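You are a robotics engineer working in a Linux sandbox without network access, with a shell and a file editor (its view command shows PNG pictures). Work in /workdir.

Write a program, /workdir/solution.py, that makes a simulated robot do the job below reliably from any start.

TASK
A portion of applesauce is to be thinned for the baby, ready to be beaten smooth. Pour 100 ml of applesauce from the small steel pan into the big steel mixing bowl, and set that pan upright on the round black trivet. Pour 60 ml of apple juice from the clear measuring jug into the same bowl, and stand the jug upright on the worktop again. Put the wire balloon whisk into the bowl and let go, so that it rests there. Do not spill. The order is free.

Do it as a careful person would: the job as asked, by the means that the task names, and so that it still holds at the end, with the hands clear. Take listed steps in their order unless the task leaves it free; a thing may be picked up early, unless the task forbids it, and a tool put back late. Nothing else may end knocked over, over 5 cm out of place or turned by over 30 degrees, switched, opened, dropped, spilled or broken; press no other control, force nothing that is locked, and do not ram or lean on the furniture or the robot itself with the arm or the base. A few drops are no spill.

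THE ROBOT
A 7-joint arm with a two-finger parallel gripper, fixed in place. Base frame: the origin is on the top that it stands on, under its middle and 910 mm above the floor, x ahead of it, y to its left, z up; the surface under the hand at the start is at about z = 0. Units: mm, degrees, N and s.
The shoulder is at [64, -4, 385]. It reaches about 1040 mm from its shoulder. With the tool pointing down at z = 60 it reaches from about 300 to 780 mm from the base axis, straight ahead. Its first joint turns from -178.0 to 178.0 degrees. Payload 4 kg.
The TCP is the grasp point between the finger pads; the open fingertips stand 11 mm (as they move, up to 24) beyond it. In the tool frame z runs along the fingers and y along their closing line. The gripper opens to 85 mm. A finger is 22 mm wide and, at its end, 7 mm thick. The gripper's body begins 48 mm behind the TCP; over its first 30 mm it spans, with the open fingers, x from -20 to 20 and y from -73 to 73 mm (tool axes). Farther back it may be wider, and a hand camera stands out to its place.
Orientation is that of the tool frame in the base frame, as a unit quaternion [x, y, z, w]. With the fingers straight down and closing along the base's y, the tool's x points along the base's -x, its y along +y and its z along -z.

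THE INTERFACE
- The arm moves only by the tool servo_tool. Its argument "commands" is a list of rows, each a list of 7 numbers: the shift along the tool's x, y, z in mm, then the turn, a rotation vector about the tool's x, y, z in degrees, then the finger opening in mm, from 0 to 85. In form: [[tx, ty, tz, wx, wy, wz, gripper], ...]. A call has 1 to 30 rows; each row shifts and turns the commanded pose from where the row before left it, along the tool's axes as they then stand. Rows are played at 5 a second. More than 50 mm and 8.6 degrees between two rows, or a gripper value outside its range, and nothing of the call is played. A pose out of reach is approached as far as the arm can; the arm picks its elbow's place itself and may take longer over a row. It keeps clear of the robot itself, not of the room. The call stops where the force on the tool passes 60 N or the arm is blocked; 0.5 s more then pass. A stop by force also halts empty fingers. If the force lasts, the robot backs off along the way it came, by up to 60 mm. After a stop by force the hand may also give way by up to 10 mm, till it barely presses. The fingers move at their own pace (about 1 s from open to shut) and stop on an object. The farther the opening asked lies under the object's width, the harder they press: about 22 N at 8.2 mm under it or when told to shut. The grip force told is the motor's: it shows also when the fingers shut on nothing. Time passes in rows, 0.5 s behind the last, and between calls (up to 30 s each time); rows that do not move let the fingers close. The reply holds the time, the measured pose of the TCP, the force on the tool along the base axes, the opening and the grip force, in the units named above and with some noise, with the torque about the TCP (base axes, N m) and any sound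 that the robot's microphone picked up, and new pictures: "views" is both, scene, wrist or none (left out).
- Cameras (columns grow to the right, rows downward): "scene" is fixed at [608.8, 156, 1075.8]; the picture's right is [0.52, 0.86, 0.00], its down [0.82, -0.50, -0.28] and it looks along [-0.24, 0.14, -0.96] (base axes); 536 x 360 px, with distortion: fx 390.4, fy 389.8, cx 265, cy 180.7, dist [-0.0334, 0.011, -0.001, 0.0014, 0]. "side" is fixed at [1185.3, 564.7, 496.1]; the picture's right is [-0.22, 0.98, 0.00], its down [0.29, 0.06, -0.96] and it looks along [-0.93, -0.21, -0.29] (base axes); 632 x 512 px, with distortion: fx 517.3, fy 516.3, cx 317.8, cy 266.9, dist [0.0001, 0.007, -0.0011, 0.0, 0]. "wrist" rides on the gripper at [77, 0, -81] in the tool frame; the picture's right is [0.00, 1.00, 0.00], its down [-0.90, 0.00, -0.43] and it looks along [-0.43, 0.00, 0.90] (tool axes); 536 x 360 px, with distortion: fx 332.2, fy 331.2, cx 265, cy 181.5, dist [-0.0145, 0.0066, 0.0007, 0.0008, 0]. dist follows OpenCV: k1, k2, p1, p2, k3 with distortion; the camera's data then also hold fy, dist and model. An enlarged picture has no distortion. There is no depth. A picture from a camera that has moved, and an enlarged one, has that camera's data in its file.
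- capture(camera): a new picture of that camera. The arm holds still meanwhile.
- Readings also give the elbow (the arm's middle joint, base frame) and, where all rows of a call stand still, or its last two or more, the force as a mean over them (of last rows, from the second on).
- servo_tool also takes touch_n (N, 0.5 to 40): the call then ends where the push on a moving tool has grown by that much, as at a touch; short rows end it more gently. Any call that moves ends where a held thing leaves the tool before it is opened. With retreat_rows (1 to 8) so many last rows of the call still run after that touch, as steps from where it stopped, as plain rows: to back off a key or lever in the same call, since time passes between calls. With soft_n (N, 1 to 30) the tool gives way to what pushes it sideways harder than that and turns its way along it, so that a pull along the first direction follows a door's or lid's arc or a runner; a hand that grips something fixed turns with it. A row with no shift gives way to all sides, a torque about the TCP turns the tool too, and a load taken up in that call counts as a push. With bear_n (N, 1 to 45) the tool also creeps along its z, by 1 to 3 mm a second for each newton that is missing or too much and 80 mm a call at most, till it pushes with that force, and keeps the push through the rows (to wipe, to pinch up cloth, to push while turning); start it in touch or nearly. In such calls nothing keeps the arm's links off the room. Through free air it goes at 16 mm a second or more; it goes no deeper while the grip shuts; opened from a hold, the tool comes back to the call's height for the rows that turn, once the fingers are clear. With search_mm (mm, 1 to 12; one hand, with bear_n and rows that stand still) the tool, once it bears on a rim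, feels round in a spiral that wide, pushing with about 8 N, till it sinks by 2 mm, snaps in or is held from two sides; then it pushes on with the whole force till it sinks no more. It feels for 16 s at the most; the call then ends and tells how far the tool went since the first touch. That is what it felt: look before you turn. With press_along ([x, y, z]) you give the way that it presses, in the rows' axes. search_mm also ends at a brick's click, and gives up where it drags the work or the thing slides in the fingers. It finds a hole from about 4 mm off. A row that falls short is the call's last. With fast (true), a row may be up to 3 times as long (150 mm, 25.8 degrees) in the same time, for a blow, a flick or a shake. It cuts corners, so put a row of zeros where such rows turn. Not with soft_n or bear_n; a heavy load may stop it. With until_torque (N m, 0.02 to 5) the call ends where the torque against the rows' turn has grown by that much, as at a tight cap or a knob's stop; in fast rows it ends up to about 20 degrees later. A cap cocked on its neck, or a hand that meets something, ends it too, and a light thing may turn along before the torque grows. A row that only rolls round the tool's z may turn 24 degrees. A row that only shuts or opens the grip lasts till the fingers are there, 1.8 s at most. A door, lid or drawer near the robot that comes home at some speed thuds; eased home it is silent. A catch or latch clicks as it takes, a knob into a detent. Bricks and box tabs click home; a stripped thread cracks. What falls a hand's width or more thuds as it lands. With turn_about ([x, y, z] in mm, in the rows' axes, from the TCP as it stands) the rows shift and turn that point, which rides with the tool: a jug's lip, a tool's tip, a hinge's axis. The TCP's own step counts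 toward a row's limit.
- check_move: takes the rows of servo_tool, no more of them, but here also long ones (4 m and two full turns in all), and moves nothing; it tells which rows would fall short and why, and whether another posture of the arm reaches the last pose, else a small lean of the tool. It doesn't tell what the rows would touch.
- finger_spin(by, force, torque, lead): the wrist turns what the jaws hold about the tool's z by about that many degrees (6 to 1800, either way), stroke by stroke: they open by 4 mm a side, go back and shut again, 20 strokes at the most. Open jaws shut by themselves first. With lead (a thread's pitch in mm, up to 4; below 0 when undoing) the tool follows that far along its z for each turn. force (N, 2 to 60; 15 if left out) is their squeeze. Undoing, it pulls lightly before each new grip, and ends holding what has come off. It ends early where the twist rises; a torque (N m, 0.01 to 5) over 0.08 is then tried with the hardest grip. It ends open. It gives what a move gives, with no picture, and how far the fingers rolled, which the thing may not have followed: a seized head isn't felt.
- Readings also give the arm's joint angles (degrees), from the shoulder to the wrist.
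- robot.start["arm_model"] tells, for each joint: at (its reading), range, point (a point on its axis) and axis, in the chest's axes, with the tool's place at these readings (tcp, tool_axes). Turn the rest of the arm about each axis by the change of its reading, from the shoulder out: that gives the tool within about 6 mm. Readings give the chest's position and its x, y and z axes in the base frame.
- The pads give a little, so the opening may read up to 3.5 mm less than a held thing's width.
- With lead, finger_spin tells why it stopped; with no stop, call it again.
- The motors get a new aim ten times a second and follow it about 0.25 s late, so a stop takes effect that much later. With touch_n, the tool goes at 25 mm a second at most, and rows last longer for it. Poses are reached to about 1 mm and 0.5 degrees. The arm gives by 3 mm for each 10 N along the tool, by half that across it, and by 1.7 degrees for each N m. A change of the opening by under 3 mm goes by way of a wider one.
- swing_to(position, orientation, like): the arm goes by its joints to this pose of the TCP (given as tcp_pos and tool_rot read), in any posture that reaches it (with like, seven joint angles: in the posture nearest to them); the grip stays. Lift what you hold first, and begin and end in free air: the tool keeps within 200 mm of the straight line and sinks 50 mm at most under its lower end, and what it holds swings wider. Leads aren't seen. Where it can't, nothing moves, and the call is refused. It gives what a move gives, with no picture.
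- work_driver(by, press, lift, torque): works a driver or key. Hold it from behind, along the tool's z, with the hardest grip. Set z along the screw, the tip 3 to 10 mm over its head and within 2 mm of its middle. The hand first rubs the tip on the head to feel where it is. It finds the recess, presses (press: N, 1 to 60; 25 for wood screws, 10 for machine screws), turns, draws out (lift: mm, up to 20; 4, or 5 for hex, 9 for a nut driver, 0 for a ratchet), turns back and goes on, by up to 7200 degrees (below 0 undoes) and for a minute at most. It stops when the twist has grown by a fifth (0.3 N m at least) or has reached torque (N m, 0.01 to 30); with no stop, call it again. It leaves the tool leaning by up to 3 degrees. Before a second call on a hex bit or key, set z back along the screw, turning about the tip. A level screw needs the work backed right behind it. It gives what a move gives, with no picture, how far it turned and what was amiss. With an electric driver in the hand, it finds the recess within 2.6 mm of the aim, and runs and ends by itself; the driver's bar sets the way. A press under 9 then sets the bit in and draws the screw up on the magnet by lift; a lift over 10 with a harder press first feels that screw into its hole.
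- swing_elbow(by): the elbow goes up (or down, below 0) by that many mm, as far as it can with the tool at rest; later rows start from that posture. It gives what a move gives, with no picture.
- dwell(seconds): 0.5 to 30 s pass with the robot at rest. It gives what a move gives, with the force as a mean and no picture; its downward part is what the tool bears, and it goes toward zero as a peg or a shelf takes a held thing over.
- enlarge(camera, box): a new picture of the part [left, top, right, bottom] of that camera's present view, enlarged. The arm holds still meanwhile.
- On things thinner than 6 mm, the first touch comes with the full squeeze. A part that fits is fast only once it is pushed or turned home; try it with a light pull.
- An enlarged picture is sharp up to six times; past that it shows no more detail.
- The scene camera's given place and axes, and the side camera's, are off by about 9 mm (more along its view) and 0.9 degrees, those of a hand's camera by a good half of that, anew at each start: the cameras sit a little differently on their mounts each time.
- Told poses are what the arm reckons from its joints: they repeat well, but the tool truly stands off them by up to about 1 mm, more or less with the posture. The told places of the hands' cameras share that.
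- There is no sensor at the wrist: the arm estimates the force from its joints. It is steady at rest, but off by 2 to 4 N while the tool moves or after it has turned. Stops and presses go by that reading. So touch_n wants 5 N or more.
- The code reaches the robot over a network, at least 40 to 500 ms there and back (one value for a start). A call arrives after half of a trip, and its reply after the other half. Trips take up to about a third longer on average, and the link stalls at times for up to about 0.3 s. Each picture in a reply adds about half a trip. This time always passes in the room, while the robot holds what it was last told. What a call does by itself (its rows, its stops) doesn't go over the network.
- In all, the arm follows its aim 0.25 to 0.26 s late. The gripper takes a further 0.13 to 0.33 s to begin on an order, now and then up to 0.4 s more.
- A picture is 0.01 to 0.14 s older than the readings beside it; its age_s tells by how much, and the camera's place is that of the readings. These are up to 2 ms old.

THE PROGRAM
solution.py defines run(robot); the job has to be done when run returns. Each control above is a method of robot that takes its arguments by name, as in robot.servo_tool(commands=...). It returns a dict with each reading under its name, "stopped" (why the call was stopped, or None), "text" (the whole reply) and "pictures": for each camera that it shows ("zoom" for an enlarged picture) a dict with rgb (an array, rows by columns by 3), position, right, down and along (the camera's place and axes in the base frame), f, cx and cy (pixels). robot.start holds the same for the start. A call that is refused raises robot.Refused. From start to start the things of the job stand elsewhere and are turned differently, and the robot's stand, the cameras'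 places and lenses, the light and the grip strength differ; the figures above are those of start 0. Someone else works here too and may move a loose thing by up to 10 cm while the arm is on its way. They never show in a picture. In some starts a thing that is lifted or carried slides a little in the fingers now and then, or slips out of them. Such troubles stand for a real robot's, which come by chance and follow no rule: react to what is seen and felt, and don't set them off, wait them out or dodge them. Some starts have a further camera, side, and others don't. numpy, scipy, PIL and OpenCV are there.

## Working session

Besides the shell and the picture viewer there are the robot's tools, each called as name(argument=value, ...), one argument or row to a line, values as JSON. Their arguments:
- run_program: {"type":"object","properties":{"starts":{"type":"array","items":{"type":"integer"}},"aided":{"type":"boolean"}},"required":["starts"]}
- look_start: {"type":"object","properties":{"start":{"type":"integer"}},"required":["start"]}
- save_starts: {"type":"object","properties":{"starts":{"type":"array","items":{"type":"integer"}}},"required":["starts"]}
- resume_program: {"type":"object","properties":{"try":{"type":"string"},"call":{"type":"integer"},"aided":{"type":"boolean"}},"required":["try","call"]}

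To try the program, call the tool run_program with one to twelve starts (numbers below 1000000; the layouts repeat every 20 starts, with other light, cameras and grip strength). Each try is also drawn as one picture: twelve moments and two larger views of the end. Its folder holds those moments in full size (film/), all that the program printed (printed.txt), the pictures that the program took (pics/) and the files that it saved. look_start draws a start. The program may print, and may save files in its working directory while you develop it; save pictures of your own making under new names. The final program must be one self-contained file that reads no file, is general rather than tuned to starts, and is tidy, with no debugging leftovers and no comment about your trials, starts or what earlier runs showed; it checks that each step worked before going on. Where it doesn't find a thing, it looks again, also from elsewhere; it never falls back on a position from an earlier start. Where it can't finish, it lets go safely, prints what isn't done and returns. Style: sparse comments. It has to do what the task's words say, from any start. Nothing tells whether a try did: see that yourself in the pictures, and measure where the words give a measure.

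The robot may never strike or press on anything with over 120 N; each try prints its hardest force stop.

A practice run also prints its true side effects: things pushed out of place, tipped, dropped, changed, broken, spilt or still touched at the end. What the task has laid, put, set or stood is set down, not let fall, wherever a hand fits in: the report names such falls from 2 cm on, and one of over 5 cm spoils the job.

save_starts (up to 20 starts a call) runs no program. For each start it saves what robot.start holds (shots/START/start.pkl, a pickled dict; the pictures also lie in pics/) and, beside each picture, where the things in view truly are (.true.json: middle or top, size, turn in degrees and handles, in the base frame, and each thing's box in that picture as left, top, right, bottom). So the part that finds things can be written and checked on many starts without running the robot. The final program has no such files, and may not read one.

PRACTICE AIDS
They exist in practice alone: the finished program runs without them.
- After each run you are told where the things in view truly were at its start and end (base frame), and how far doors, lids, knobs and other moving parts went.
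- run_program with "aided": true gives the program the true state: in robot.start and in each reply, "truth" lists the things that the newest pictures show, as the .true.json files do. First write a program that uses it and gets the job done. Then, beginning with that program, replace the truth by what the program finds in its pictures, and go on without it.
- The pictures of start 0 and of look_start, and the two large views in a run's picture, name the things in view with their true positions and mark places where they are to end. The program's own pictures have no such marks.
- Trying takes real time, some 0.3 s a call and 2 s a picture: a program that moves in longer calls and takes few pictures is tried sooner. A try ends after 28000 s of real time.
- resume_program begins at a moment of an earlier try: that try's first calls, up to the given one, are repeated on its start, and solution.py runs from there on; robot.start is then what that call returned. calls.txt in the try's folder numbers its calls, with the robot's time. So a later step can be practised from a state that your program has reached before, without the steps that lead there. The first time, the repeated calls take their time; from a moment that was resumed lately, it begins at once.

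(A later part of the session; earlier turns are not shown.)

View /tmp/m.png

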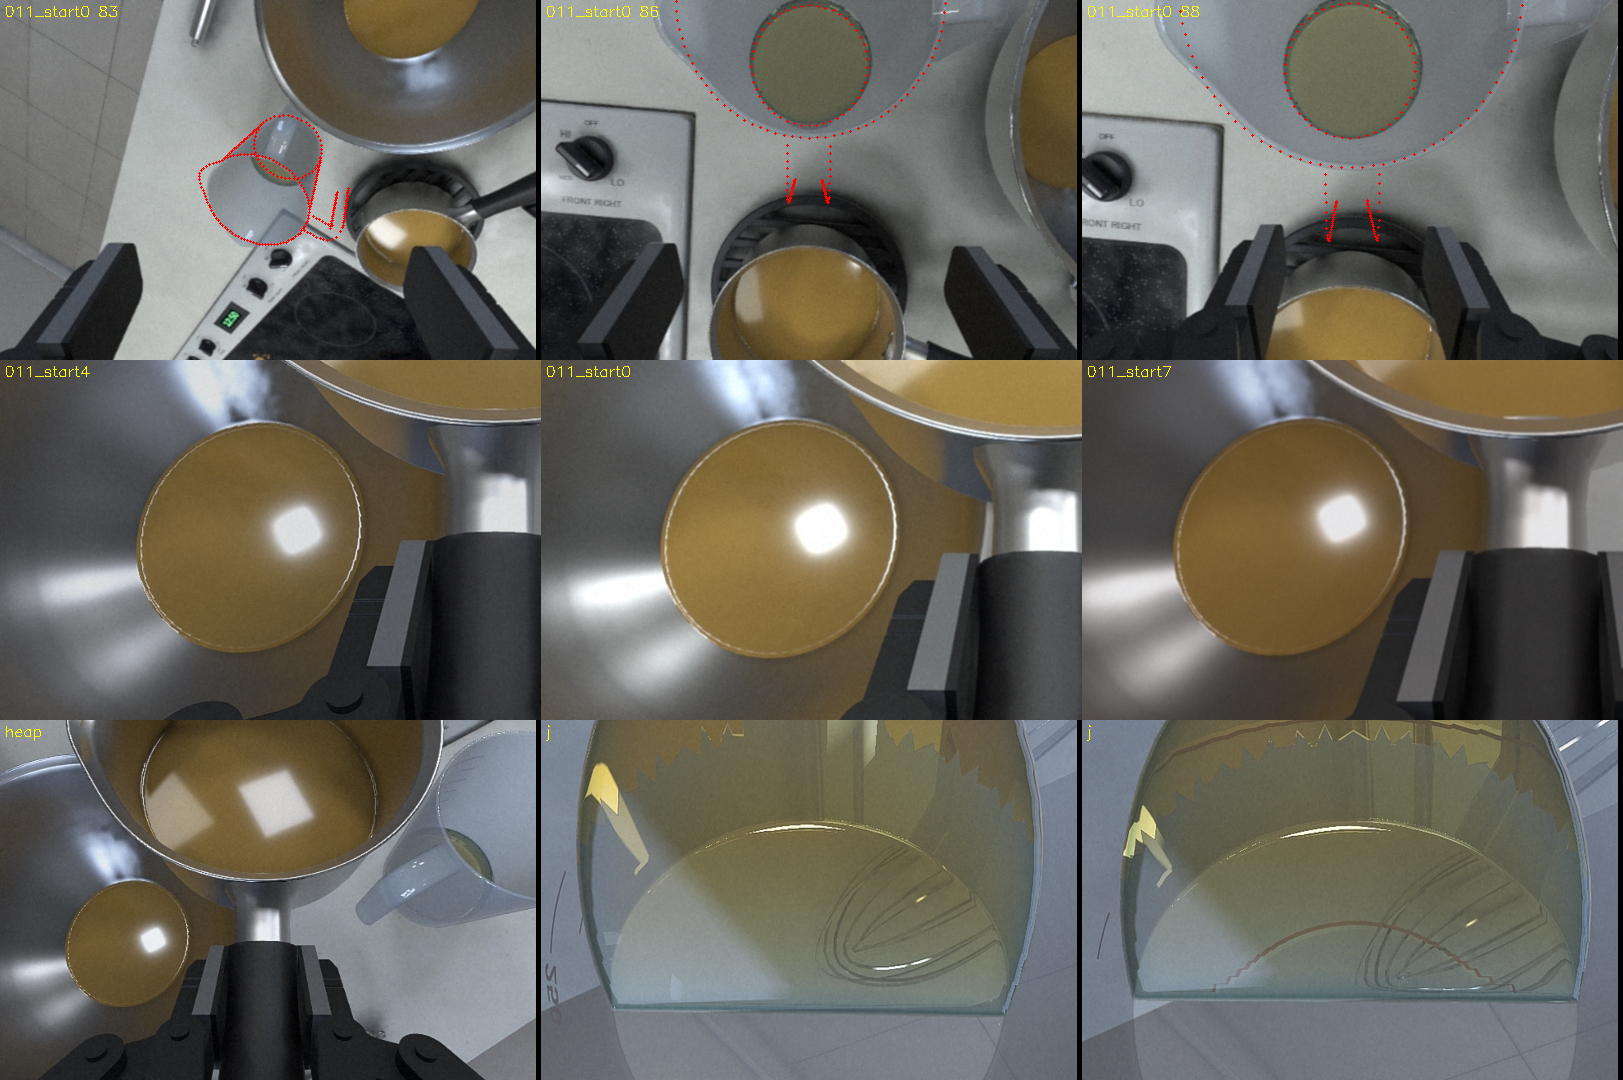

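```bash
cd /workdir; ls; wc -l src/*; cat build.sh; cat src/a_head.py src/b_shapes.py
```

```text
build.sh
dev
pics
runs
shots
solution.py
src
start0
tmp
   94 src/a_head.py
  263 src/b_shapes.py
  150 src/c_view.py
  231 src/d_arm.py
  237 src/e_sight.py
  395 src/f_job.py
   91 src/z_dev.py
 1461 total
#!/bin/sh
cd /workdir; cat src/[a-y]_*.py > solution.py
[ "$1" = final ] || cat src/z_dev.py "$@" >> solution.py
python3 -c "import ast;ast.parse(open('/workdir/solution.py').read())" && wc -l solution.py
"""Pour applesauce and apple juice into the mixing bowl and rest the whisk in it (mm, degrees, ml)."""
from collections import namedtuple
from functools import cache
from itertools import product

import cv2
import numpy as np
from scipy import ndimage
from scipy.optimize import brentq, least_squares
from scipy.spatial.transform import Rotation as Rot

SAUCE_ML = 100
JUICE_ML = 60

X, Y, Z = np.eye(3)


class Trouble(Exception):
    """A step did not work."""


class Lost(Trouble):
    """A thing was not found anywhere."""


# ---------------------------------------------------------------- geometry

def unit(v):
    v = np.asarray(v, float)
    return v / (np.linalg.norm(v, axis=-1, keepdims=True) + 1e-12)


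def shift(x=0.0, y=0.0, z=0.0):
    T = np.eye(4)
    T[:3, 3] = x, y, z
    return T


def turn(axis, degrees=1.0, about=(0, 0, 0)):
    T = np.eye(4)
    T[:3, :3] = cv2.Rodrigues(np.radians(np.asarray(axis, float) * degrees))[0]
    T[:3, 3] = about - T[:3, :3] @ about
    return T


def nudge(x):
    return shift(*x[:3]) @ turn(x[3:6])


def inv(T):
    return np.linalg.inv(T)


def apply(T, points):
    return np.asarray(points, float) @ np.swapaxes(T[..., :3, :3], -1, -2) + (T[:3, 3] if T.ndim == 2 else T[:, None, :3, 3])


def standing(x, y, yaw=0.0, z=0.0):
    return shift(x, y, z) @ turn(Z, yaw)


def raised(T, height):
    return shift(z=max(0, height - T[2, 3])) @ T


def heading(v):
    return np.degrees(np.arctan2(v[1], v[0]))


def toward(degrees):
    t = np.radians(degrees)
    return np.stack([np.cos(t), np.sin(t), 0 * t], -1)


def wrap(degrees):
    return (degrees + 180) % 360 - 180


def tilt_of(T):
    return np.degrees(np.arccos(np.clip(T[2, 2], -1, 1)))


def apart(A, B):
    """Distance and angle between two poses."""
    return np.linalg.norm(A[:3, 3] - B[:3, 3]), np.degrees(Rot.from_matrix(A[:3, :3].T @ B[:3, :3]).magnitude())


def resample(rows, spacing):
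    rows = np.asarray(rows, float)
    s = np.r_[0, np.cumsum(np.linalg.norm(np.diff(rows, axis=0), axis=1))]
    at = np.linspace(0, s[-1], int(s[-1] / spacing) + 2)
    return np.stack([np.interp(at, s, column) for column in rows.T], 1)


# ---------------------------------------------------------------- shapes
# Each thing's frame lies under its axis, with x along the handle (for the whisk: toward the balloon).

def ring(radius, z, spout=None, count=96):
    t = np.linspace(-180, 180, count, endpoint=False)
    if spout:
        at, out, width = spout
        radius = radius + out * np.exp(-(wrap(t - at) / width) ** 2)[:, None]
    return radius * toward(t) + z * Z


def bar_sides(eye, spine):
    """Silhouettes of a bar with an oval section, given by rows of x, z, half width and half thickness."""
    middle = np.c_[spine[:, 0], np.zeros(len(spine)), spine[:, 1]]
    along = unit(np.gradient(middle, axis=0))
    out = unit(np.cross(along, middle - eye))
    wide, thick = spine[:, 2:3] * Y, spine[:, 3:4] * np.cross(along, Y)
    share = unit(np.c_[(out * wide).sum(1), (out * thick).sum(1)])
    half = share[:, :1] * wide + share[:, 1:] * thick
    return [middle + half, middle - half]


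def cone_sides(eye, foot, slope, low, high):
    cosine = (foot + slope * eye[2]) / (np.hypot(*eye[:2]) + 1e-9)
    if cosine > 0.8:
        return []
    z = np.linspace(low, high, 24)[:, None]
    return [(foot + slope * z) * toward(heading(eye) + s * np.degrees(np.arccos(cosine))) + z * Z for s in (1, -1)]


class Hollow(namedtuple("Hollow", "floor radius slope top")):
    """The conical inside of a vessel. A liquid's surface is where up . point = level, in the vessel's frame."""

    def volume(self, up, level):
        z = np.linspace(self.floor, self.top, 1500)
        r = self.radius + self.slope * z
        d = np.clip((level - up[2] * z) / (r * max(np.hypot(*up[:2]), 1e-3)), -1, 1)
        return np.mean(r * r * (np.arccos(-d) + d * np.sqrt(1 - d * d))) * (self.top - self.floor) / 1000

    def level(self, up, volume):
        return brentq(lambda level: self.volume(up, level) - volume, -100, 200)

    def shore(self, up, level):
        """The liquid's edge along the wall and, where the floor lies bare, across it."""
        lean, r = max(np.hypot(*up[:2]), 1e-3), self.radius + self.slope * self.floor
        wet = np.degrees(np.arccos(np.clip((up[2] * self.floor - level) / (r * lean), -0.9999, 0.9999)))
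        out = toward(heading(-up) + np.linspace(-wet, wet, 120))
        z = ((level - self.radius * out @ up) / (up[2] + self.slope * out @ up))[:, None]
        wall = (self.radius + self.slope * z) * out + z * Z
        return wall, np.linspace(wall[0], wall[-1], 40)[3:-3]


class Thing:
    """A kind of thing, known by its outline.

    levels: heights at which the outline is sought; sure: the least fit that counts as found;
    posts: its bulk as upright cylinders (x, radius, bottom, top), rounded off below.
    """
    round, sure, elevation = False, 0.5, 86

    @staticmethod
    def field(image):
        """Edge directions as doubled-angle vectors, of length near 1 for any clear edge, however faint."""
        gy, gx = np.gradient(blur(image, 0.7))
        xx, yy, xy = (blur(g, 0.8) for g in (gx * gx, gy * gy, gx * gy))
        return np.dstack([xx - yy, 2 * xy]) / (xx + yy + 0.5 * blur(xx + yy, 3) + 2)[..., None]

    @classmethod
    def pattern(cls, view, T):
        """The outline as it falls on the nearest of the levels, with the field's value wanted at each point."""
        points, tangents = [], []
        for curve in cls.curves(view, T):
            level = min(cls.levels, key=lambda z: abs(z - curve[:, 2].mean()))
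            points.append(view.eye + (curve - view.eye) * (view.eye[2] - level) / (view.eye[2] - curve[:, 2:]))
            tangents.append(np.gradient(points[-1], axis=0))
        tangents = np.concatenate(tangents)
        return np.concatenate(points), -toward(2 * heading(tangents.T))[:, :2] / len(tangents)

    @classmethod
    def confirm(cls, view, T, score):
        def fit(T):
            return support([(view, cls.curves(view, T))])

        poses = [refine(cls, [view], T, (4, 3, 2))[0]]
        if not cls.round and fit(poses[0]) > 0.5 * cls.sure:
            turned = [poses[0] @ turn(Z, yaw) for yaw in np.arange(0, 360, cls.yaw_step)]
            fits = np.array([fit(T) for T in turned])
            fits *= fits == ndimage.maximum_filter1d(fits, 7, mode="wrap")
            poses += [refine(cls, [view], turned[k], (3, 2))[0] for k in np.argsort(-fits)[:3]]
        return max(((T, fit(T)) for T in poses), key=lambda item: item[1])

    @classmethod
    def recheck(cls, view, T):
        """The pose from a close view that may show only a part of the thing; None if it is not there."""
        fitted, fit = refine(cls, [view], T)
        return fitted if fit > 0.8 * cls.sure and max(apart(fitted, T)) < 10 else None

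    @classmethod
    def curves(cls, view, T):
        return [apply(T, c) for c in cls.outline(apply(inv(T), view.eye))]

    @staticmethod
    def looks_right(view, T):
        return True


class Bowl(Thing):
    name, radius, height, middle = "mixing bowl", 129.6, 124.7, (0, 0, 110)
    round, levels = True, (5, 125)
    posts = [(0, 130, 118, 125)]

    @staticmethod
    def outline(eye):
        return [ring(Bowl.radius, Bowl.height, count=150), ring(123.1, 121.7, count=100), ring(50, 4, count=40)]


class Trivet(Thing):
    name, radius, height, middle = "trivet", 90.5, 18, (0, 0, 15)
    round, levels, sure = True, (15,), 0.6
    posts = [(0, 91, 0, 18)]

    @staticmethod
    def outline(eye):
        return [ring(Trivet.radius, 14.5)]

    @staticmethod
    def looks_right(view, T):
        inside, outside = (view.colour(apply(T, ring(r, 15))).sum() for r in (84, 115))
        return inside < 0.65 * outside


class Pan(Thing):
    name, radius, height, middle = "pan", 68.25, 71.9, (70, 0, 70)
    levels, sure, elevation, yaw_step = (73,), 0.7, 70, 2
    posts = [(0, 72, 0, 72), (115, 22, 48, 80), (160, 24, 60, 90), (202, 20, 72, 98)]
    lip = np.array([0, -75.6, 71.9])
    hollow = Hollow(floor=3.0, radius=63.3, slope=0.0, top=71.9)
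    lip_ahead, lip_heights = 8, ((0, 15, 36), (225, 215, 158))
    handle = resample([(92, 58, 12, 9), (110, 63, 11.3, 9), (130, 68, 13, 9), (160, 76, 15, 9),
                       (190, 84, 15.3, 9), (208, 89, 14.5, 8)], 4)

    @staticmethod
    def outline(eye):
        return [ring(Pan.radius, Pan.height, (-90, 7.4, 15.8))] + bar_sides(eye, Pan.handle)

    @staticmethod
    def looks_right(view, T):
        red, _, blue = view.colour(apply(T, ring(25, 50)))
        return red > 1.35 * blue


class Jug(Thing):
    name, radius, height, middle = "jug", 59.9, 145.3, (10, 0, 85)
    levels, sure, elevation, yaw_step = (8, 142), 0.55, 55, 4
    posts = [(0, 60, 0, 146), (-55, 17, 110, 146), (88, 16, 22, 140)]
    lip = np.array([-70.5, 0, 145.3])
    foot, slope = 50.4, 0.0654
    hollow = Hollow(floor=5.3, radius=47.7, slope=slope, top=145.3)
    lip_ahead, lip_heights = -12, ((0, 20, 56, 70), (298, 280, 200, 180))
    handle = resample([(x, z, 11, 6) for x, z in
                       [(64, 133), (82, 133), (91, 130), (96, 122), (97, 110), (95, 34)]], 4)

    @staticmethod
    def outline(eye):
        return ([ring(Jug.radius, Jug.height, (180, 11, 17.6)), ring(Jug.foot, 3, count=48)]
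                + bar_sides(eye, Jug.handle) + cone_sides(eye, Jug.foot, Jug.slope, 10, 125))

    @staticmethod
    def looks_right(view, T):
        red, _, blue = view.colour(apply(T, ring(35, 120)))
        return red < 1.5 * blue


class Whisk(Thing):
    """Wires and glints make no steady outline, so the whisk is known as a patch of fine detail on plain ground."""
    name, middle = "whisk", (0, 0, 20)
    levels, sure, yaw_step = (19,), 0.78, 2
    posts = [(x, 22, 0, 30) for x in (-125, -85, -45, -5)] + [(x, 30, 0, 53) for x in (40, 80, 115)]
    profile = np.array([(-143, 3), (-136, 10), (-26, 10.7), (-18, 5), (0, 7), (20, 11), (40, 16), (60, 21.5),
                        (80, 25.5), (97, 27), (108, 26), (118, 23.7), (130, 17.5), (138, 11), (144, 2)])

    @staticmethod
    def field(image):
        image = np.log(image + 30)
        detail = blur((blur(image, 0.6) - blur(image, 1.2)) ** 2, 0.9)
        return (detail / (detail + 0.3 * blur(detail, 3) + 3 * np.median(detail) + 1e-5))[..., None]

    @classmethod
    @cache
    def patches(cls, step):
        """A grid of points, which of them the whisk covers, and how much detail at the others counts against it."""
        x, y = np.meshgrid(np.arange(-200, 201.0, step), np.arange(-60, 61.0, step))
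        body = np.abs(y) < np.interp(x, *cls.profile.T, left=-1, right=-1)
        away = ndimage.distance_transform_edt(~body, sampling=(step, 0.5 * step))
        return np.stack([x, y, 19 + 0 * x], -1), body, ((away > 4) & (away < 20)) * (1 + 4 * (np.abs(y) < 10))

    @classmethod
    def pattern(cls, view, T):
        points, body, around = cls.patches(1)
        used = body + around > 0
        return apply(T, points[used]), (body / body.sum() - around / around.sum())[used, None]

    @classmethod
    def detail_in(cls, view, T, *parts):
        """The mean detail in each part of the grid; nan where too little of the part is seen."""
        uv = view.project(apply(T, cls.patches(2)[0]))
        detail, seen = cls.field(sample(view.grey, uv))[..., 0], view.shows(uv)
        return [np.average(detail, weights=part * seen) if np.count_nonzero(part * seen) > 40 else np.nan for part in parts]

    @classmethod
    def confirm(cls, view, T, score):
        points, body, around = cls.patches(2)
        x, y, _ = np.moveaxis(points, -1, 0)
        parts = [x < -80, np.abs(x + 50) < 30, np.abs(x - 10) < 30] + [(x > 60) & (np.abs(y - k) < 8) for k in (-17, 0, 17)]
        ends = cls.detail_in(view, T, *[(around > 1) & (k * x > 150) for k in (-1, 1)])
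        return T, score + np.nanmin(cls.detail_in(view, T, *(body & parts)) + [0.6]) - np.nan_to_num(ends, nan=0.2).mean()

    @classmethod
    def recheck(cls, view, T):
        _, body, around = cls.patches(2)
        shifts = list(product(range(-32, 33, 8), range(-12, 13, 2)))
        contrast = np.nan_to_num([np.subtract(*cls.detail_in(view, T @ shift(*xy), body, around)) for xy in shifts])
        along, across = shifts[contrast.argmax()]
        return T @ shift(0, across / 2) if contrast.max() > 0.3 and abs(along) < 20 and abs(across) < 7 else None

    @staticmethod
    def looks_right(view, T):
        through, around = (view.colour(apply(T @ shift(97), ring(r, 25))).sum() for r in (17, 55))
        return 0.6 < through / around < 1.1


def finger_outline(grow=0.0):
    """The silhouette of the open fingers as the hand's camera sees it, in the tool frame."""
    tip, half, inner, outer = 11 + grow, 9.7 + grow, 42.5 - grow, 50.8 + grow
    corners = np.array([(half, outer, tip - 12), (half, outer, tip), (half, inner, tip), (-half, inner, tip), (-half, inner, tip - 28)])
    return [np.linspace(a, b, count + 2)[1:-1] * (1, side, 1)
            for side in (1, -1) for a, b, count in zip(corners, corners[1:], (6, 6, 14, 18))]


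Grip = namedtuple("Grip", "tool opening gaps")


def hand_at(x, z, pitch):
    """The tool at (x, 0, z), closing along y and pointing toward -x, pitch degrees below level."""
    return shift(x, 0, z) @ turn(Y, 270 - pitch)


def whisk_grips():
    """Grips round the handle, as deep as the fingertips can go without touching the worktop."""
    for x, flip, pitch, lean in product((-45, -110), (0, 180), (66, 78, 90, 102, 114), (0, -10, 10, -20, 20)):
        on_axis = shift(x, 0, 20 + 0.07 * x) @ turn(X, lean) @ turn(Z, flip) @ hand_at(0, 0, pitch)
        depth = min(14, (on_axis[2, 3] - 2.5 - np.abs(on_axis[2, :2]) @ (11, 27)) / -on_axis[2, 2])
        if depth > 5:
            yield Grip(on_axis @ shift(z=depth - 24), 40, (16, 26))


PAN_GRIP = Grip(hand_at(106, 62, 48), 60, (17, 30))
PAN_PINCH = [Grip(hand_at(110, 68, 90) @ turn(Z, flip), 55, (17, 30)) for flip in (0, 180)]
JUG_GRIP = Grip(hand_at(75.5, 125, 72), 48, (16, 26))
JUG_PINCH = [Grip(turn(Z, side * at) @ shift(56.5) @ turn(Z, lean) @ hand_at(0, 134, pitch), 36, (1, 14))
             for side in (1, -1) for at in range(35, 146, 15) for lean in (90, -90) for pitch in (42, 55, 70)]
WHISK_GRIPS = list(whisk_grips())
```

```bash
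cd /workdir; cat src/c_view.py src/d_arm.py
```

```text
# ---------------------------------------------------------------- pictures

class View:
    """A picture with its camera; mount corrects the camera's told pose, in the camera's own axes."""

    def __init__(self, pic, mount=np.eye(4)):
        self.rgb = np.asarray(pic["rgb"], np.float32)
        self.grey = self.rgb.mean(2)
        self.smooth = blur(self.rgb, 0.7)
        self.linear = blur((self.rgb / 255) ** 2.2, 0.7)
        self.told = shift(*pic["position"])
        self.told[:3, :3] = Rot.from_matrix(np.array([pic["right"], pic["down"], pic["along"]]).T).as_matrix()
        self.f = np.array([pic["f"], pic.get("fy", pic["f"])])
        self.c = np.array([pic["cx"], pic["cy"]])
        self.dist = np.array(pic.get("dist", np.zeros(5)), float)
        self.size = np.array(self.rgb.shape[1::-1])
        self.visible = np.pad(np.ones(self.size[::-1] - 10, np.float32), 5)
        self.correct(mount)

    def correct(self, mount):
        T = self.told @ mount
        self.eye, self.axes = T[:3, 3], T[:3, :3]

    def project(self, points):
        c = (np.asarray(points, float) - self.eye) @ self.axes
        depth = np.maximum(c[..., 2], 1.0)
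        x, y = np.clip(c[..., 0] / depth, -2, 2), np.clip(c[..., 1] / depth, -2, 2)
        k1, k2, p1, p2, k3 = self.dist
        r2 = x * x + y * y
        k = 1 + r2 * (k1 + r2 * (k2 + r2 * k3))
        return np.stack([x * k + 2 * p1 * x * y + p2 * (r2 + 2 * x * x),
                         y * k + 2 * p2 * x * y + p1 * (r2 + 2 * y * y)], -1) * self.f + self.c

    def hide(self, points):
        cv2.fillConvexPoly(self.visible, cv2.convexHull(self.project(points).astype(np.int32)), 0)

    def shows(self, uv):
        return sample(self.visible, uv) > 0.99

    def pixels_per_mm(self, point):
        return self.f[0] / max((point - self.eye) @ self.axes[:, 2], 50)

    def colour(self, points):
        return np.median(sample(self.smooth, self.project(points)), axis=0)


def sample(image, uv):
    flat = np.asarray(uv, np.float32).reshape(len(uv), -1, 2)
    out = cv2.remap(image, flat[..., 0], flat[..., 1], cv2.INTER_LINEAR, borderMode=cv2.BORDER_REPLICATE)
    return out.reshape(uv.shape[:-1] + image.shape[2:])


def blur(image, sigma):
    return cv2.GaussianBlur(image, (0, 0), sigma)


def level_grid(centre, cells, step, z=0.0):
    axis = np.arange(-cells, cells + 1) * step
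    return np.stack(np.meshgrid(axis + centre[0], axis + centre[1], z), -1)[:, :, 0]


def locate(thing, view, centre, span, count=3):
    """Poses of a thing standing within span of centre, with how well each fits, best first."""
    step = np.clip(1 / view.pixels_per_mm(np.r_[centre[:2], 0]), 2.0, 3.0)
    yaws = [0] if thing.round else np.arange(0, 360, thing.yaw_step)
    patterns = [thing.pattern(view, standing(*centre[:2], yaw)) for yaw in yaws]
    half = int(max(np.abs(points - centre)[:, :2].max() for points, _ in patterns) / step) + 2
    grid = level_grid(centre, int(span / step) + half, step)
    fields = {}
    for z in thing.levels:
        uv = view.project(grid + z * Z)
        fields[z] = np.float32(thing.field(sample(view.grey, uv)) * view.shows(uv)[..., None])
    best, best_yaw = -np.inf, 0
    for yaw, (points, values) in zip(yaws, patterns):
        cells = np.rint((points - centre) / step).astype(int) + half
        score = 0
        for z, field in fields.items():
            on = np.abs(points[:, 2] - z) < 1
            template = np.zeros((2 * half + 1, 2 * half + 1, field.shape[2]), np.float32)
            np.add.at(template, (cells[on, 1], cells[on, 0]), values[on])
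            score = score + cv2.matchTemplate(field, template, cv2.TM_CCORR)
        best, best_yaw = np.maximum(best, score), np.where(score > best, yaw, best_yaw)
    peaks = np.argwhere((best == ndimage.maximum_filter(best, 15)) & (best > 0.03))
    found = [(standing(*grid[r + half, c + half, :2], best_yaw[r, c]), best[r, c])
             for r, c in sorted(peaks, key=lambda peak: -best[tuple(peak)])[:4 * count]]
    found = [(T, score) for T, score in found if thing.looks_right(view, T)][:count]
    return sorted((thing.confirm(view, T, score) for T, score in found), key=lambda item: -item[1])


Edges = namedtuple("Edges", "at normal weight seen")


def find_edges(view, curves, reach):
    """For each point of the curves, the picture's edge within reach pixels across it."""
    lines = [view.project(c) for c in curves]
    uv = np.concatenate(lines)
    along = unit(np.concatenate([np.gradient(line, axis=0) for line in lines]))
    normal = along[:, ::-1] * (1, -1)
    s = np.arange(-reach - 1, reach + 1.01, 0.5)
    patch = sample(view.linear, uv[:, None, None] + s[:, None, None] * normal[:, None, None]
                   + np.arange(-3, 4)[:, None] * along[:, None, None])
    patch *= 116 / (patch.mean((1, 2, 3), keepdims=True) + 0.005) ** 0.55  # place edges in linear light, weigh in grey levels
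    across = np.linalg.norm((patch[:, 2:] - patch[:, :-2]).mean(2), axis=-1) / 3 ** 0.5
    lengthwise = np.linalg.norm(patch[:, 1:-1, 4:].mean(2) - patch[:, 1:-1, :3].mean(2), axis=-1) / 4 / 3 ** 0.5
    g, s = across[:, 1:-1], s[2:-2]
    peak = (g >= across[:, 2:]) & (g >= across[:, :-2]) & (g > 2.5 * lengthwise[:, 1:-1])
    merit = np.minimum(g, 8 + 0.1 * g) * peak * np.exp(-0.85 * (s / reach) ** 2)
    i, k = np.arange(len(uv)), merit.argmax(1)
    a, b, c = across[i, k], across[i, k + 1], across[i, k + 2]
    offset = s[k] + 0.25 * np.clip((a - c) / (a - 2 * b + c - 1e-9), -1, 1)
    seen = view.shows(uv)
    return Edges(uv + offset[:, None] * normal, normal, np.clip((b - 0.8) / 2, 0, 1) * seen * peak[i, k], seen)


def misfit(view, curves, edges):
    return ((view.project(np.concatenate(curves)) - edges.at) * edges.normal).sum(1)


def support(parts, least=0.6):
    """The share of the curves' visible points that lie on an edge; it drops where less than least is visible."""
    edges = [find_edges(view, curves, 2) for view, curves in parts]
    found = sum((e.weight * (np.abs(misfit(*part, e)) < 1.5)).sum() for part, e in zip(parts, edges))
    return found / sum(max(e.seen.sum(), least * len(e.seen)) for e in edges)


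def align(model, spread, reaches=(8, 5, 3, 2, 2), start=None):
    """Fit the parameters of model(x) -> [(view, curves)] to the edges; also gives the support."""
    spread = np.asarray(spread, float)
    x = np.zeros(len(spread)) if start is None else start
    for reach in reaches:
        edges = [find_edges(view, curves, reach) for view, curves in model(x)]

        def residuals(x):
            return np.concatenate([misfit(*part, e) * e.weight for part, e in zip(model(x), edges)] + [x / spread])

        x = least_squares(residuals, x, loss="cauchy", f_scale=max(0.5, reach / 4), x_scale=spread, max_nfev=12).x
    return x, support(model(x), 0.3)


def refine(thing, views, T, reaches=(8, 5, 3, 2, 2)):
    """Fit a standing thing's place and yaw."""
    outlines = [thing.outline(apply(inv(T), view.eye)) for view in views]

    def model(x):
        return [(view, [apply(T @ standing(*x), c) for c in curves]) for view, curves in zip(views, outlines)]

    x, found = align(model, [10, 10] if thing.round else [10, 10, 10], reaches)
    return T @ standing(*x), found


# ---------------------------------------------------------------- arm

class Chain:
    """Forward and inverse kinematics, for batches, from the arm model that the robot reports."""

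    def __init__(self, start):
        model = start["arm_model"]
        origin, axes = np.array(start["chest position"]), np.array(start["chest axes"])
        self.at = np.array(model["at"], float)
        self.lo, self.hi = np.array(model["range"], float).T
        self.point = np.array(model["point"]) @ axes + origin
        self.axis = unit(np.array(model["axis"]) @ axes)
        self.tcp = np.array(model["tcp"]) @ axes + origin
        self.tool = Rot.from_matrix((np.array(model["tool_axes"]) @ axes).T).as_matrix()
        self.cross = np.array([np.cross(np.eye(3), a) for a in self.axis])

    def forward(self, q):
        t = np.radians(q - self.at)[..., None, None]
        turns = np.eye(3) + np.sin(t) * self.cross + (1 - np.cos(t)) * (self.cross @ self.cross)
        R, p = np.broadcast_to(np.eye(3), (len(q), 3, 3)), np.zeros((len(q), 3))
        points, axes = [], []
        for j in range(7):
            points.append(R @ self.point[j] + p)
            axes.append(R @ self.axis[j])
            R = R @ turns[:, j]
            p = points[-1] - R @ self.point[j]
        return R @ self.tcp + p, R @ self.tool, np.stack(points, 1), np.stack(axes, 1)

    def inverse(self, q, T):
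        """Joint angles nearest to q for the poses T, how far they miss, and the joints' places."""
        lo, hi = self.lo + 4, self.hi - 4
        for _ in range(6):
            p, R, points, axes = self.forward(q)
            error = np.c_[T[:, :3, 3] - p, 300 * Rot.from_matrix(T[:, :3, :3] @ R.transpose(0, 2, 1)).as_rotvec()]
            miss = np.linalg.norm(error, axis=1)
            if miss.max() < 1:
                break
            J = np.concatenate([np.cross(axes, p[:, None] - points), 300 * axes], 2)
            for _ in range(2):
                dq = np.degrees(J @ np.linalg.solve(J.transpose(0, 2, 1) @ J + 100 * np.eye(6), error[..., None]))[..., 0]
                J = J * ~(((q >= hi) & (dq > 0)) | ((q <= lo) & (dq < 0)))[..., None]
            q = np.clip(q + dq / np.maximum(1, np.abs(dq).max(1, keepdims=True) / 25), lo, hi)
        return q, miss, points


def spin_between(A, B):
    quat = Rot.from_matrix(B[..., :3, :3] @ np.swapaxes(A[..., :3, :3], -1, -2)).as_quat()
    return wrap(2 * np.degrees(np.arctan2(quat[..., 2], quat[..., 3])))


def between(A, B, spin, t):
    """Poses at the shares t of the way from A to B, turning by spin about the vertical."""
    spin, t = np.reshape(spin, (-1, 1)), np.reshape(t, (-1, 1))
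    a, b = Rot.from_matrix(A[..., :3, :3]), Rot.from_matrix(B[..., :3, :3])
    lean = (a.inv() * Rot.from_rotvec(-spin * Z, degrees=True) * b).as_rotvec()
    T = A + t[..., None] * (B - A)
    T[:, :3, :3] = (Rot.from_rotvec(t * spin * Z, degrees=True) * a * Rot.from_rotvec(t * lean)).as_matrix()
    return T


def gap_to_posts(points, posts):
    """Level and upward distances from points to upright cylinders (x, y, top, radius, ...)."""
    offset = points[..., None, :] - posts[:, :3]
    return np.linalg.norm(offset[..., :2], axis=-1) - posts[:, 3], offset[..., 2]


class Arm:
    """Plans and plays moves. While something is held, poses are those of the held thing."""
    BLOCKED = 1000
    HAND = np.array([(0, 0, 0, 22), (0, 42, -55, 26), (0, -42, -55, 26), (0, 0, -100, 42), (77, 0, -95, 25),
                     (-52, 0, -120, 30), (55, 25, -165, 28), (55, -25, -165, 28), (0, 0, -160, 46), (0, 0, -235, 48)])
    LINK_RADIUS, CLUTTER_HEIGHT, STAND_RADIUS = 52, 125, 290

    def __init__(self, robot):
        self.robot = robot
        self.chain = Chain(robot.start)
        self.base = self.chain.point[0] * (1, 1, 0)
        self.opening = 85
        self.held, self.grip = None, np.eye(4)
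        self.read(robot.start)

    def read(self, reply):
        self.tool = shift(*reply["tcp_pos"])
        self.tool[:3, :3] = Rot.from_quat(reply["tool_rot"]).as_matrix()
        self.q = np.array(reply["joint angles"], float)
        self.gap = reply["finger_gap"]
        return reply

    @property
    def pose(self):
        return self.tool @ inv(self.grip)

    def upright(self, tool):
        """A high pose with the fingers straight down, from which tool is reached without a further spin."""
        out = (apply(tool, -310 * Z) - self.base) * (1, 1, 0)
        place = self.base + unit(out) * np.clip(np.linalg.norm(out), 400, 600) + 270 * Z
        return shift(*place) @ turn(Z, spin_between(turn(Y, 180), tool)) @ turn(Y, 180)

    def room(self, tool, joints, posts):
        """How far the arm, the hand and a thing held upright stay from the obstacles."""
        links = np.concatenate([np.linspace(joints[:, a], joints[:, a + 2], 5, axis=1)[:, 1:] for a in (1, 3)], 1)
        hand = apply(tool, self.HAND[:, :3])
        balls, radii = np.concatenate([links, hand], 1), np.r_[[self.LINK_RADIUS] * 8, self.HAND[:, 3]]
        side, above = gap_to_posts(balls, posts)
        side = np.hypot(side + posts[:, 3], (posts[:, 4] - balls[..., 2:]).clip(0)) - posts[:, 3]
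        room = [np.hypot(side.clip(0), above.clip(0)).min(2) - radii,
                links[..., 2] - self.LINK_RADIUS - self.CLUTTER_HEIGHT,
                balls[..., 0] - radii + 20]  # the camera mast rises behind the arm's base
        if self.held:
            T = tool @ inv(self.grip)
            x, radius, low, _ = np.transpose(self.held.posts)
            side, above = gap_to_posts(apply(T, np.c_[x, 0 * x, low]), posts)
            room.append(np.maximum(side - radius[:, None], above).min(2) + 1e3 * (T[:, 2, 2:3] < 0.99))
        return np.concatenate(room, 1).min(1)

    def strain(self, q, tool, room):
        """A cost for awkward postures and for nearness to obstacles and to the clutter around the robot's stand."""
        hand = apply(tool, self.HAND[1:, :3])
        side, above = gap_to_posts(hand, np.array([[*self.base[:2], self.CLUTTER_HEIGHT, self.STAND_RADIUS]]))
        over_stand = (np.maximum(side, above)[..., 0] - self.HAND[1:, 3]).min(1)
        slack = np.minimum(q - self.chain.lo, self.chain.hi - q)
        posture = 4 * ((1 - slack / 25).clip(0) ** 2).sum(1) + (q[:, 2] / 80) ** 2 + 3 * (1 - q[:, 1] / 22).clip(0) ** 2
        return posture + 4 * (1 - room / 25).clip(0, 1) ** 2 + (-over_stand / 20).clip(0)

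    def rehearse(self, q, A, B, posts, either_way):
        """Follow each leg from A to B, also the long way round if allowed; gives the end angles, cost and spin."""
        count, A, B = len(q), A @ self.grip, B @ self.grip
        spin = spin_between(A, B)
        if either_way:
            spin, q, A, B = np.r_[spin, spin - np.copysign(360, spin)], np.r_[q, q], np.r_[A, A], np.r_[B, B]
        worst, travel = 0, 0
        leeway = np.minimum(self.room(A, self.chain.forward(q)[2], posts) - 3, 0)
        for t in np.linspace(0, 1, 7 + int(np.abs(spin).max() / 30))[1:]:
            T = between(A, B, spin, t)
            new, miss, joints = self.chain.inverse(q, T)
            room = self.room(T, joints, posts)
            worst = np.maximum(worst, self.strain(new, T, room) + self.BLOCKED * ((miss > 3) | (room < leeway * (t < 1))))
            q, travel = new, travel + np.abs(new - q).max(1)
        cost = worst + travel / 200
        best = cost.reshape(-1, count).argmin(0) * count + np.arange(count)
        return q[best], cost[best], spin[best]

    def posture(self, uprights):
        """Joint angles, with the elbow on top, for poses with the fingers straight down."""
        q = np.tile([0.0, 40, 0, 80, 0, 60, 0], (len(uprights), 1))
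        q[:, 0] = heading((uprights[:, :3, 3] - self.base).T)
        q[:, 6] = spin_between(self.chain.forward(q)[1], uprights)
        return self.chain.inverse(q, uprights)[0]

    def follow(self, routes, posts):
        """The cost of each route (BLOCKED or more where it fails) and the joint angles at its end.

        An empty hand swings to its route's first pose by the joints; a full one gets there upright.
        """
        routes = np.array(routes).swapaxes(0, 1)
        count = routes.shape[1]
        if self.held:
            q, routes = np.tile(self.q, (count, 1)), np.r_[np.tile(self.pose, (1, count, 1, 1)), routes]
        else:
            q = self.posture(routes[0])
        cost = np.zeros(count)
        for leg, (A, B) in enumerate(zip(routes, routes[1:])):
            alive = cost < self.BLOCKED
            if alive.any():
                q[alive], more, _ = self.rehearse(q[alive], A[alive], B[alive], posts, self.held and leg == 0)
                cost[alive] += more
        return cost, q

    def choose(self, routes, posts, dislike=0):
        cost = self.follow(routes, posts)[0] + dislike
        if cost.min() >= self.BLOCKED:
            raise Trouble("the arm finds no clear way")
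        return int(cost.argmin())

    @staticmethod
    def path(A, B, speed, rate, spin=None, grip=np.eye(4)):
        """One pose per row, easing in and out; speed and rate are the tool's most mm and degrees in a row."""
        spin = spin_between(A, B) if spin is None else spin
        probe = between(A, B, spin, np.linspace(0, 1, 21)) @ grip
        length, angle = 20 * np.max([apart(a, b) for a, b in zip(probe, probe[1:])], axis=0)
        pace = np.r_[0.5, np.ones(max(int(np.ceil(max(length / speed, angle / rate))) - 1, 0)), 0.5]
        return list(between(A, B, spin, np.cumsum(pace) / pace.sum()))

    def play(self, poses, **options):
        tools = [self.tool] + [T @ self.grip for T in poses]
        steps = [inv(a) @ b for a, b in zip(tools, tools[1:])]
        rows = [np.r_[s[:3, 3], Rot.from_matrix(s[:3, :3]).as_rotvec(degrees=True), self.opening].tolist() for s in steps]
        for first in range(0, len(rows), 30):
            reply = self.read(self.robot.servo_tool(commands=rows[first:first + 30], **options))
            if self.held and ("left the tool" in (reply["stopped"] or "") or self.gap < 1):
                name, self.held, self.grip = self.held.name, None, np.eye(4)
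                raise Trouble(f"the {name} slipped out of the fingers")
            if reply["stopped"] and "touch_n" in options:
                return reply
            if reply["stopped"]:
                raise Trouble(f"a move was stopped: {reply['stopped']}")
        distance, angle = apart(self.tool, tools[-1])
        if distance > 15 or angle > 6:
            raise Trouble("a move fell short")
        return reply

    def move(self, T, speed=40, rate=8, spin=None, **options):
        return self.play(self.path(self.pose, T, speed, rate, spin, self.grip), **options)

    def travel(self, route, speed, rate, spin=None):
        stops = route @ self.grip
        tools = self.path(self.tool, stops[0], speed, rate, spin)
        for a, b in zip(stops, stops[1:]):
            tools += self.path(a, b, speed, rate)
        self.play(tools @ inv(self.grip))

    def carry(self, route, posts):
        self.travel(route, 26, 6, self.rehearse(self.q[None], self.pose[None], route[0][None], posts, True)[2][0])

    def swing(self, q):
        place, axes, _, _ = self.chain.forward(q[None])
        try:
            reply = self.robot.swing_to(position=place[0].tolist(), orientation=Rot.from_matrix(axes[0]).as_quat().tolist(),
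                                        like=q.tolist())
        except self.robot.Refused:
            if np.abs(q - self.q).max() < 25:
                raise
            self.swing((q + self.q) / 2)
            return self.swing(q)
        if self.read(reply)["stopped"]:
            raise Trouble(f"a move was stopped: {reply['stopped']}")

    def fingers(self, opening):
        self.opening = opening
        self.play([self.pose] * 3)
```

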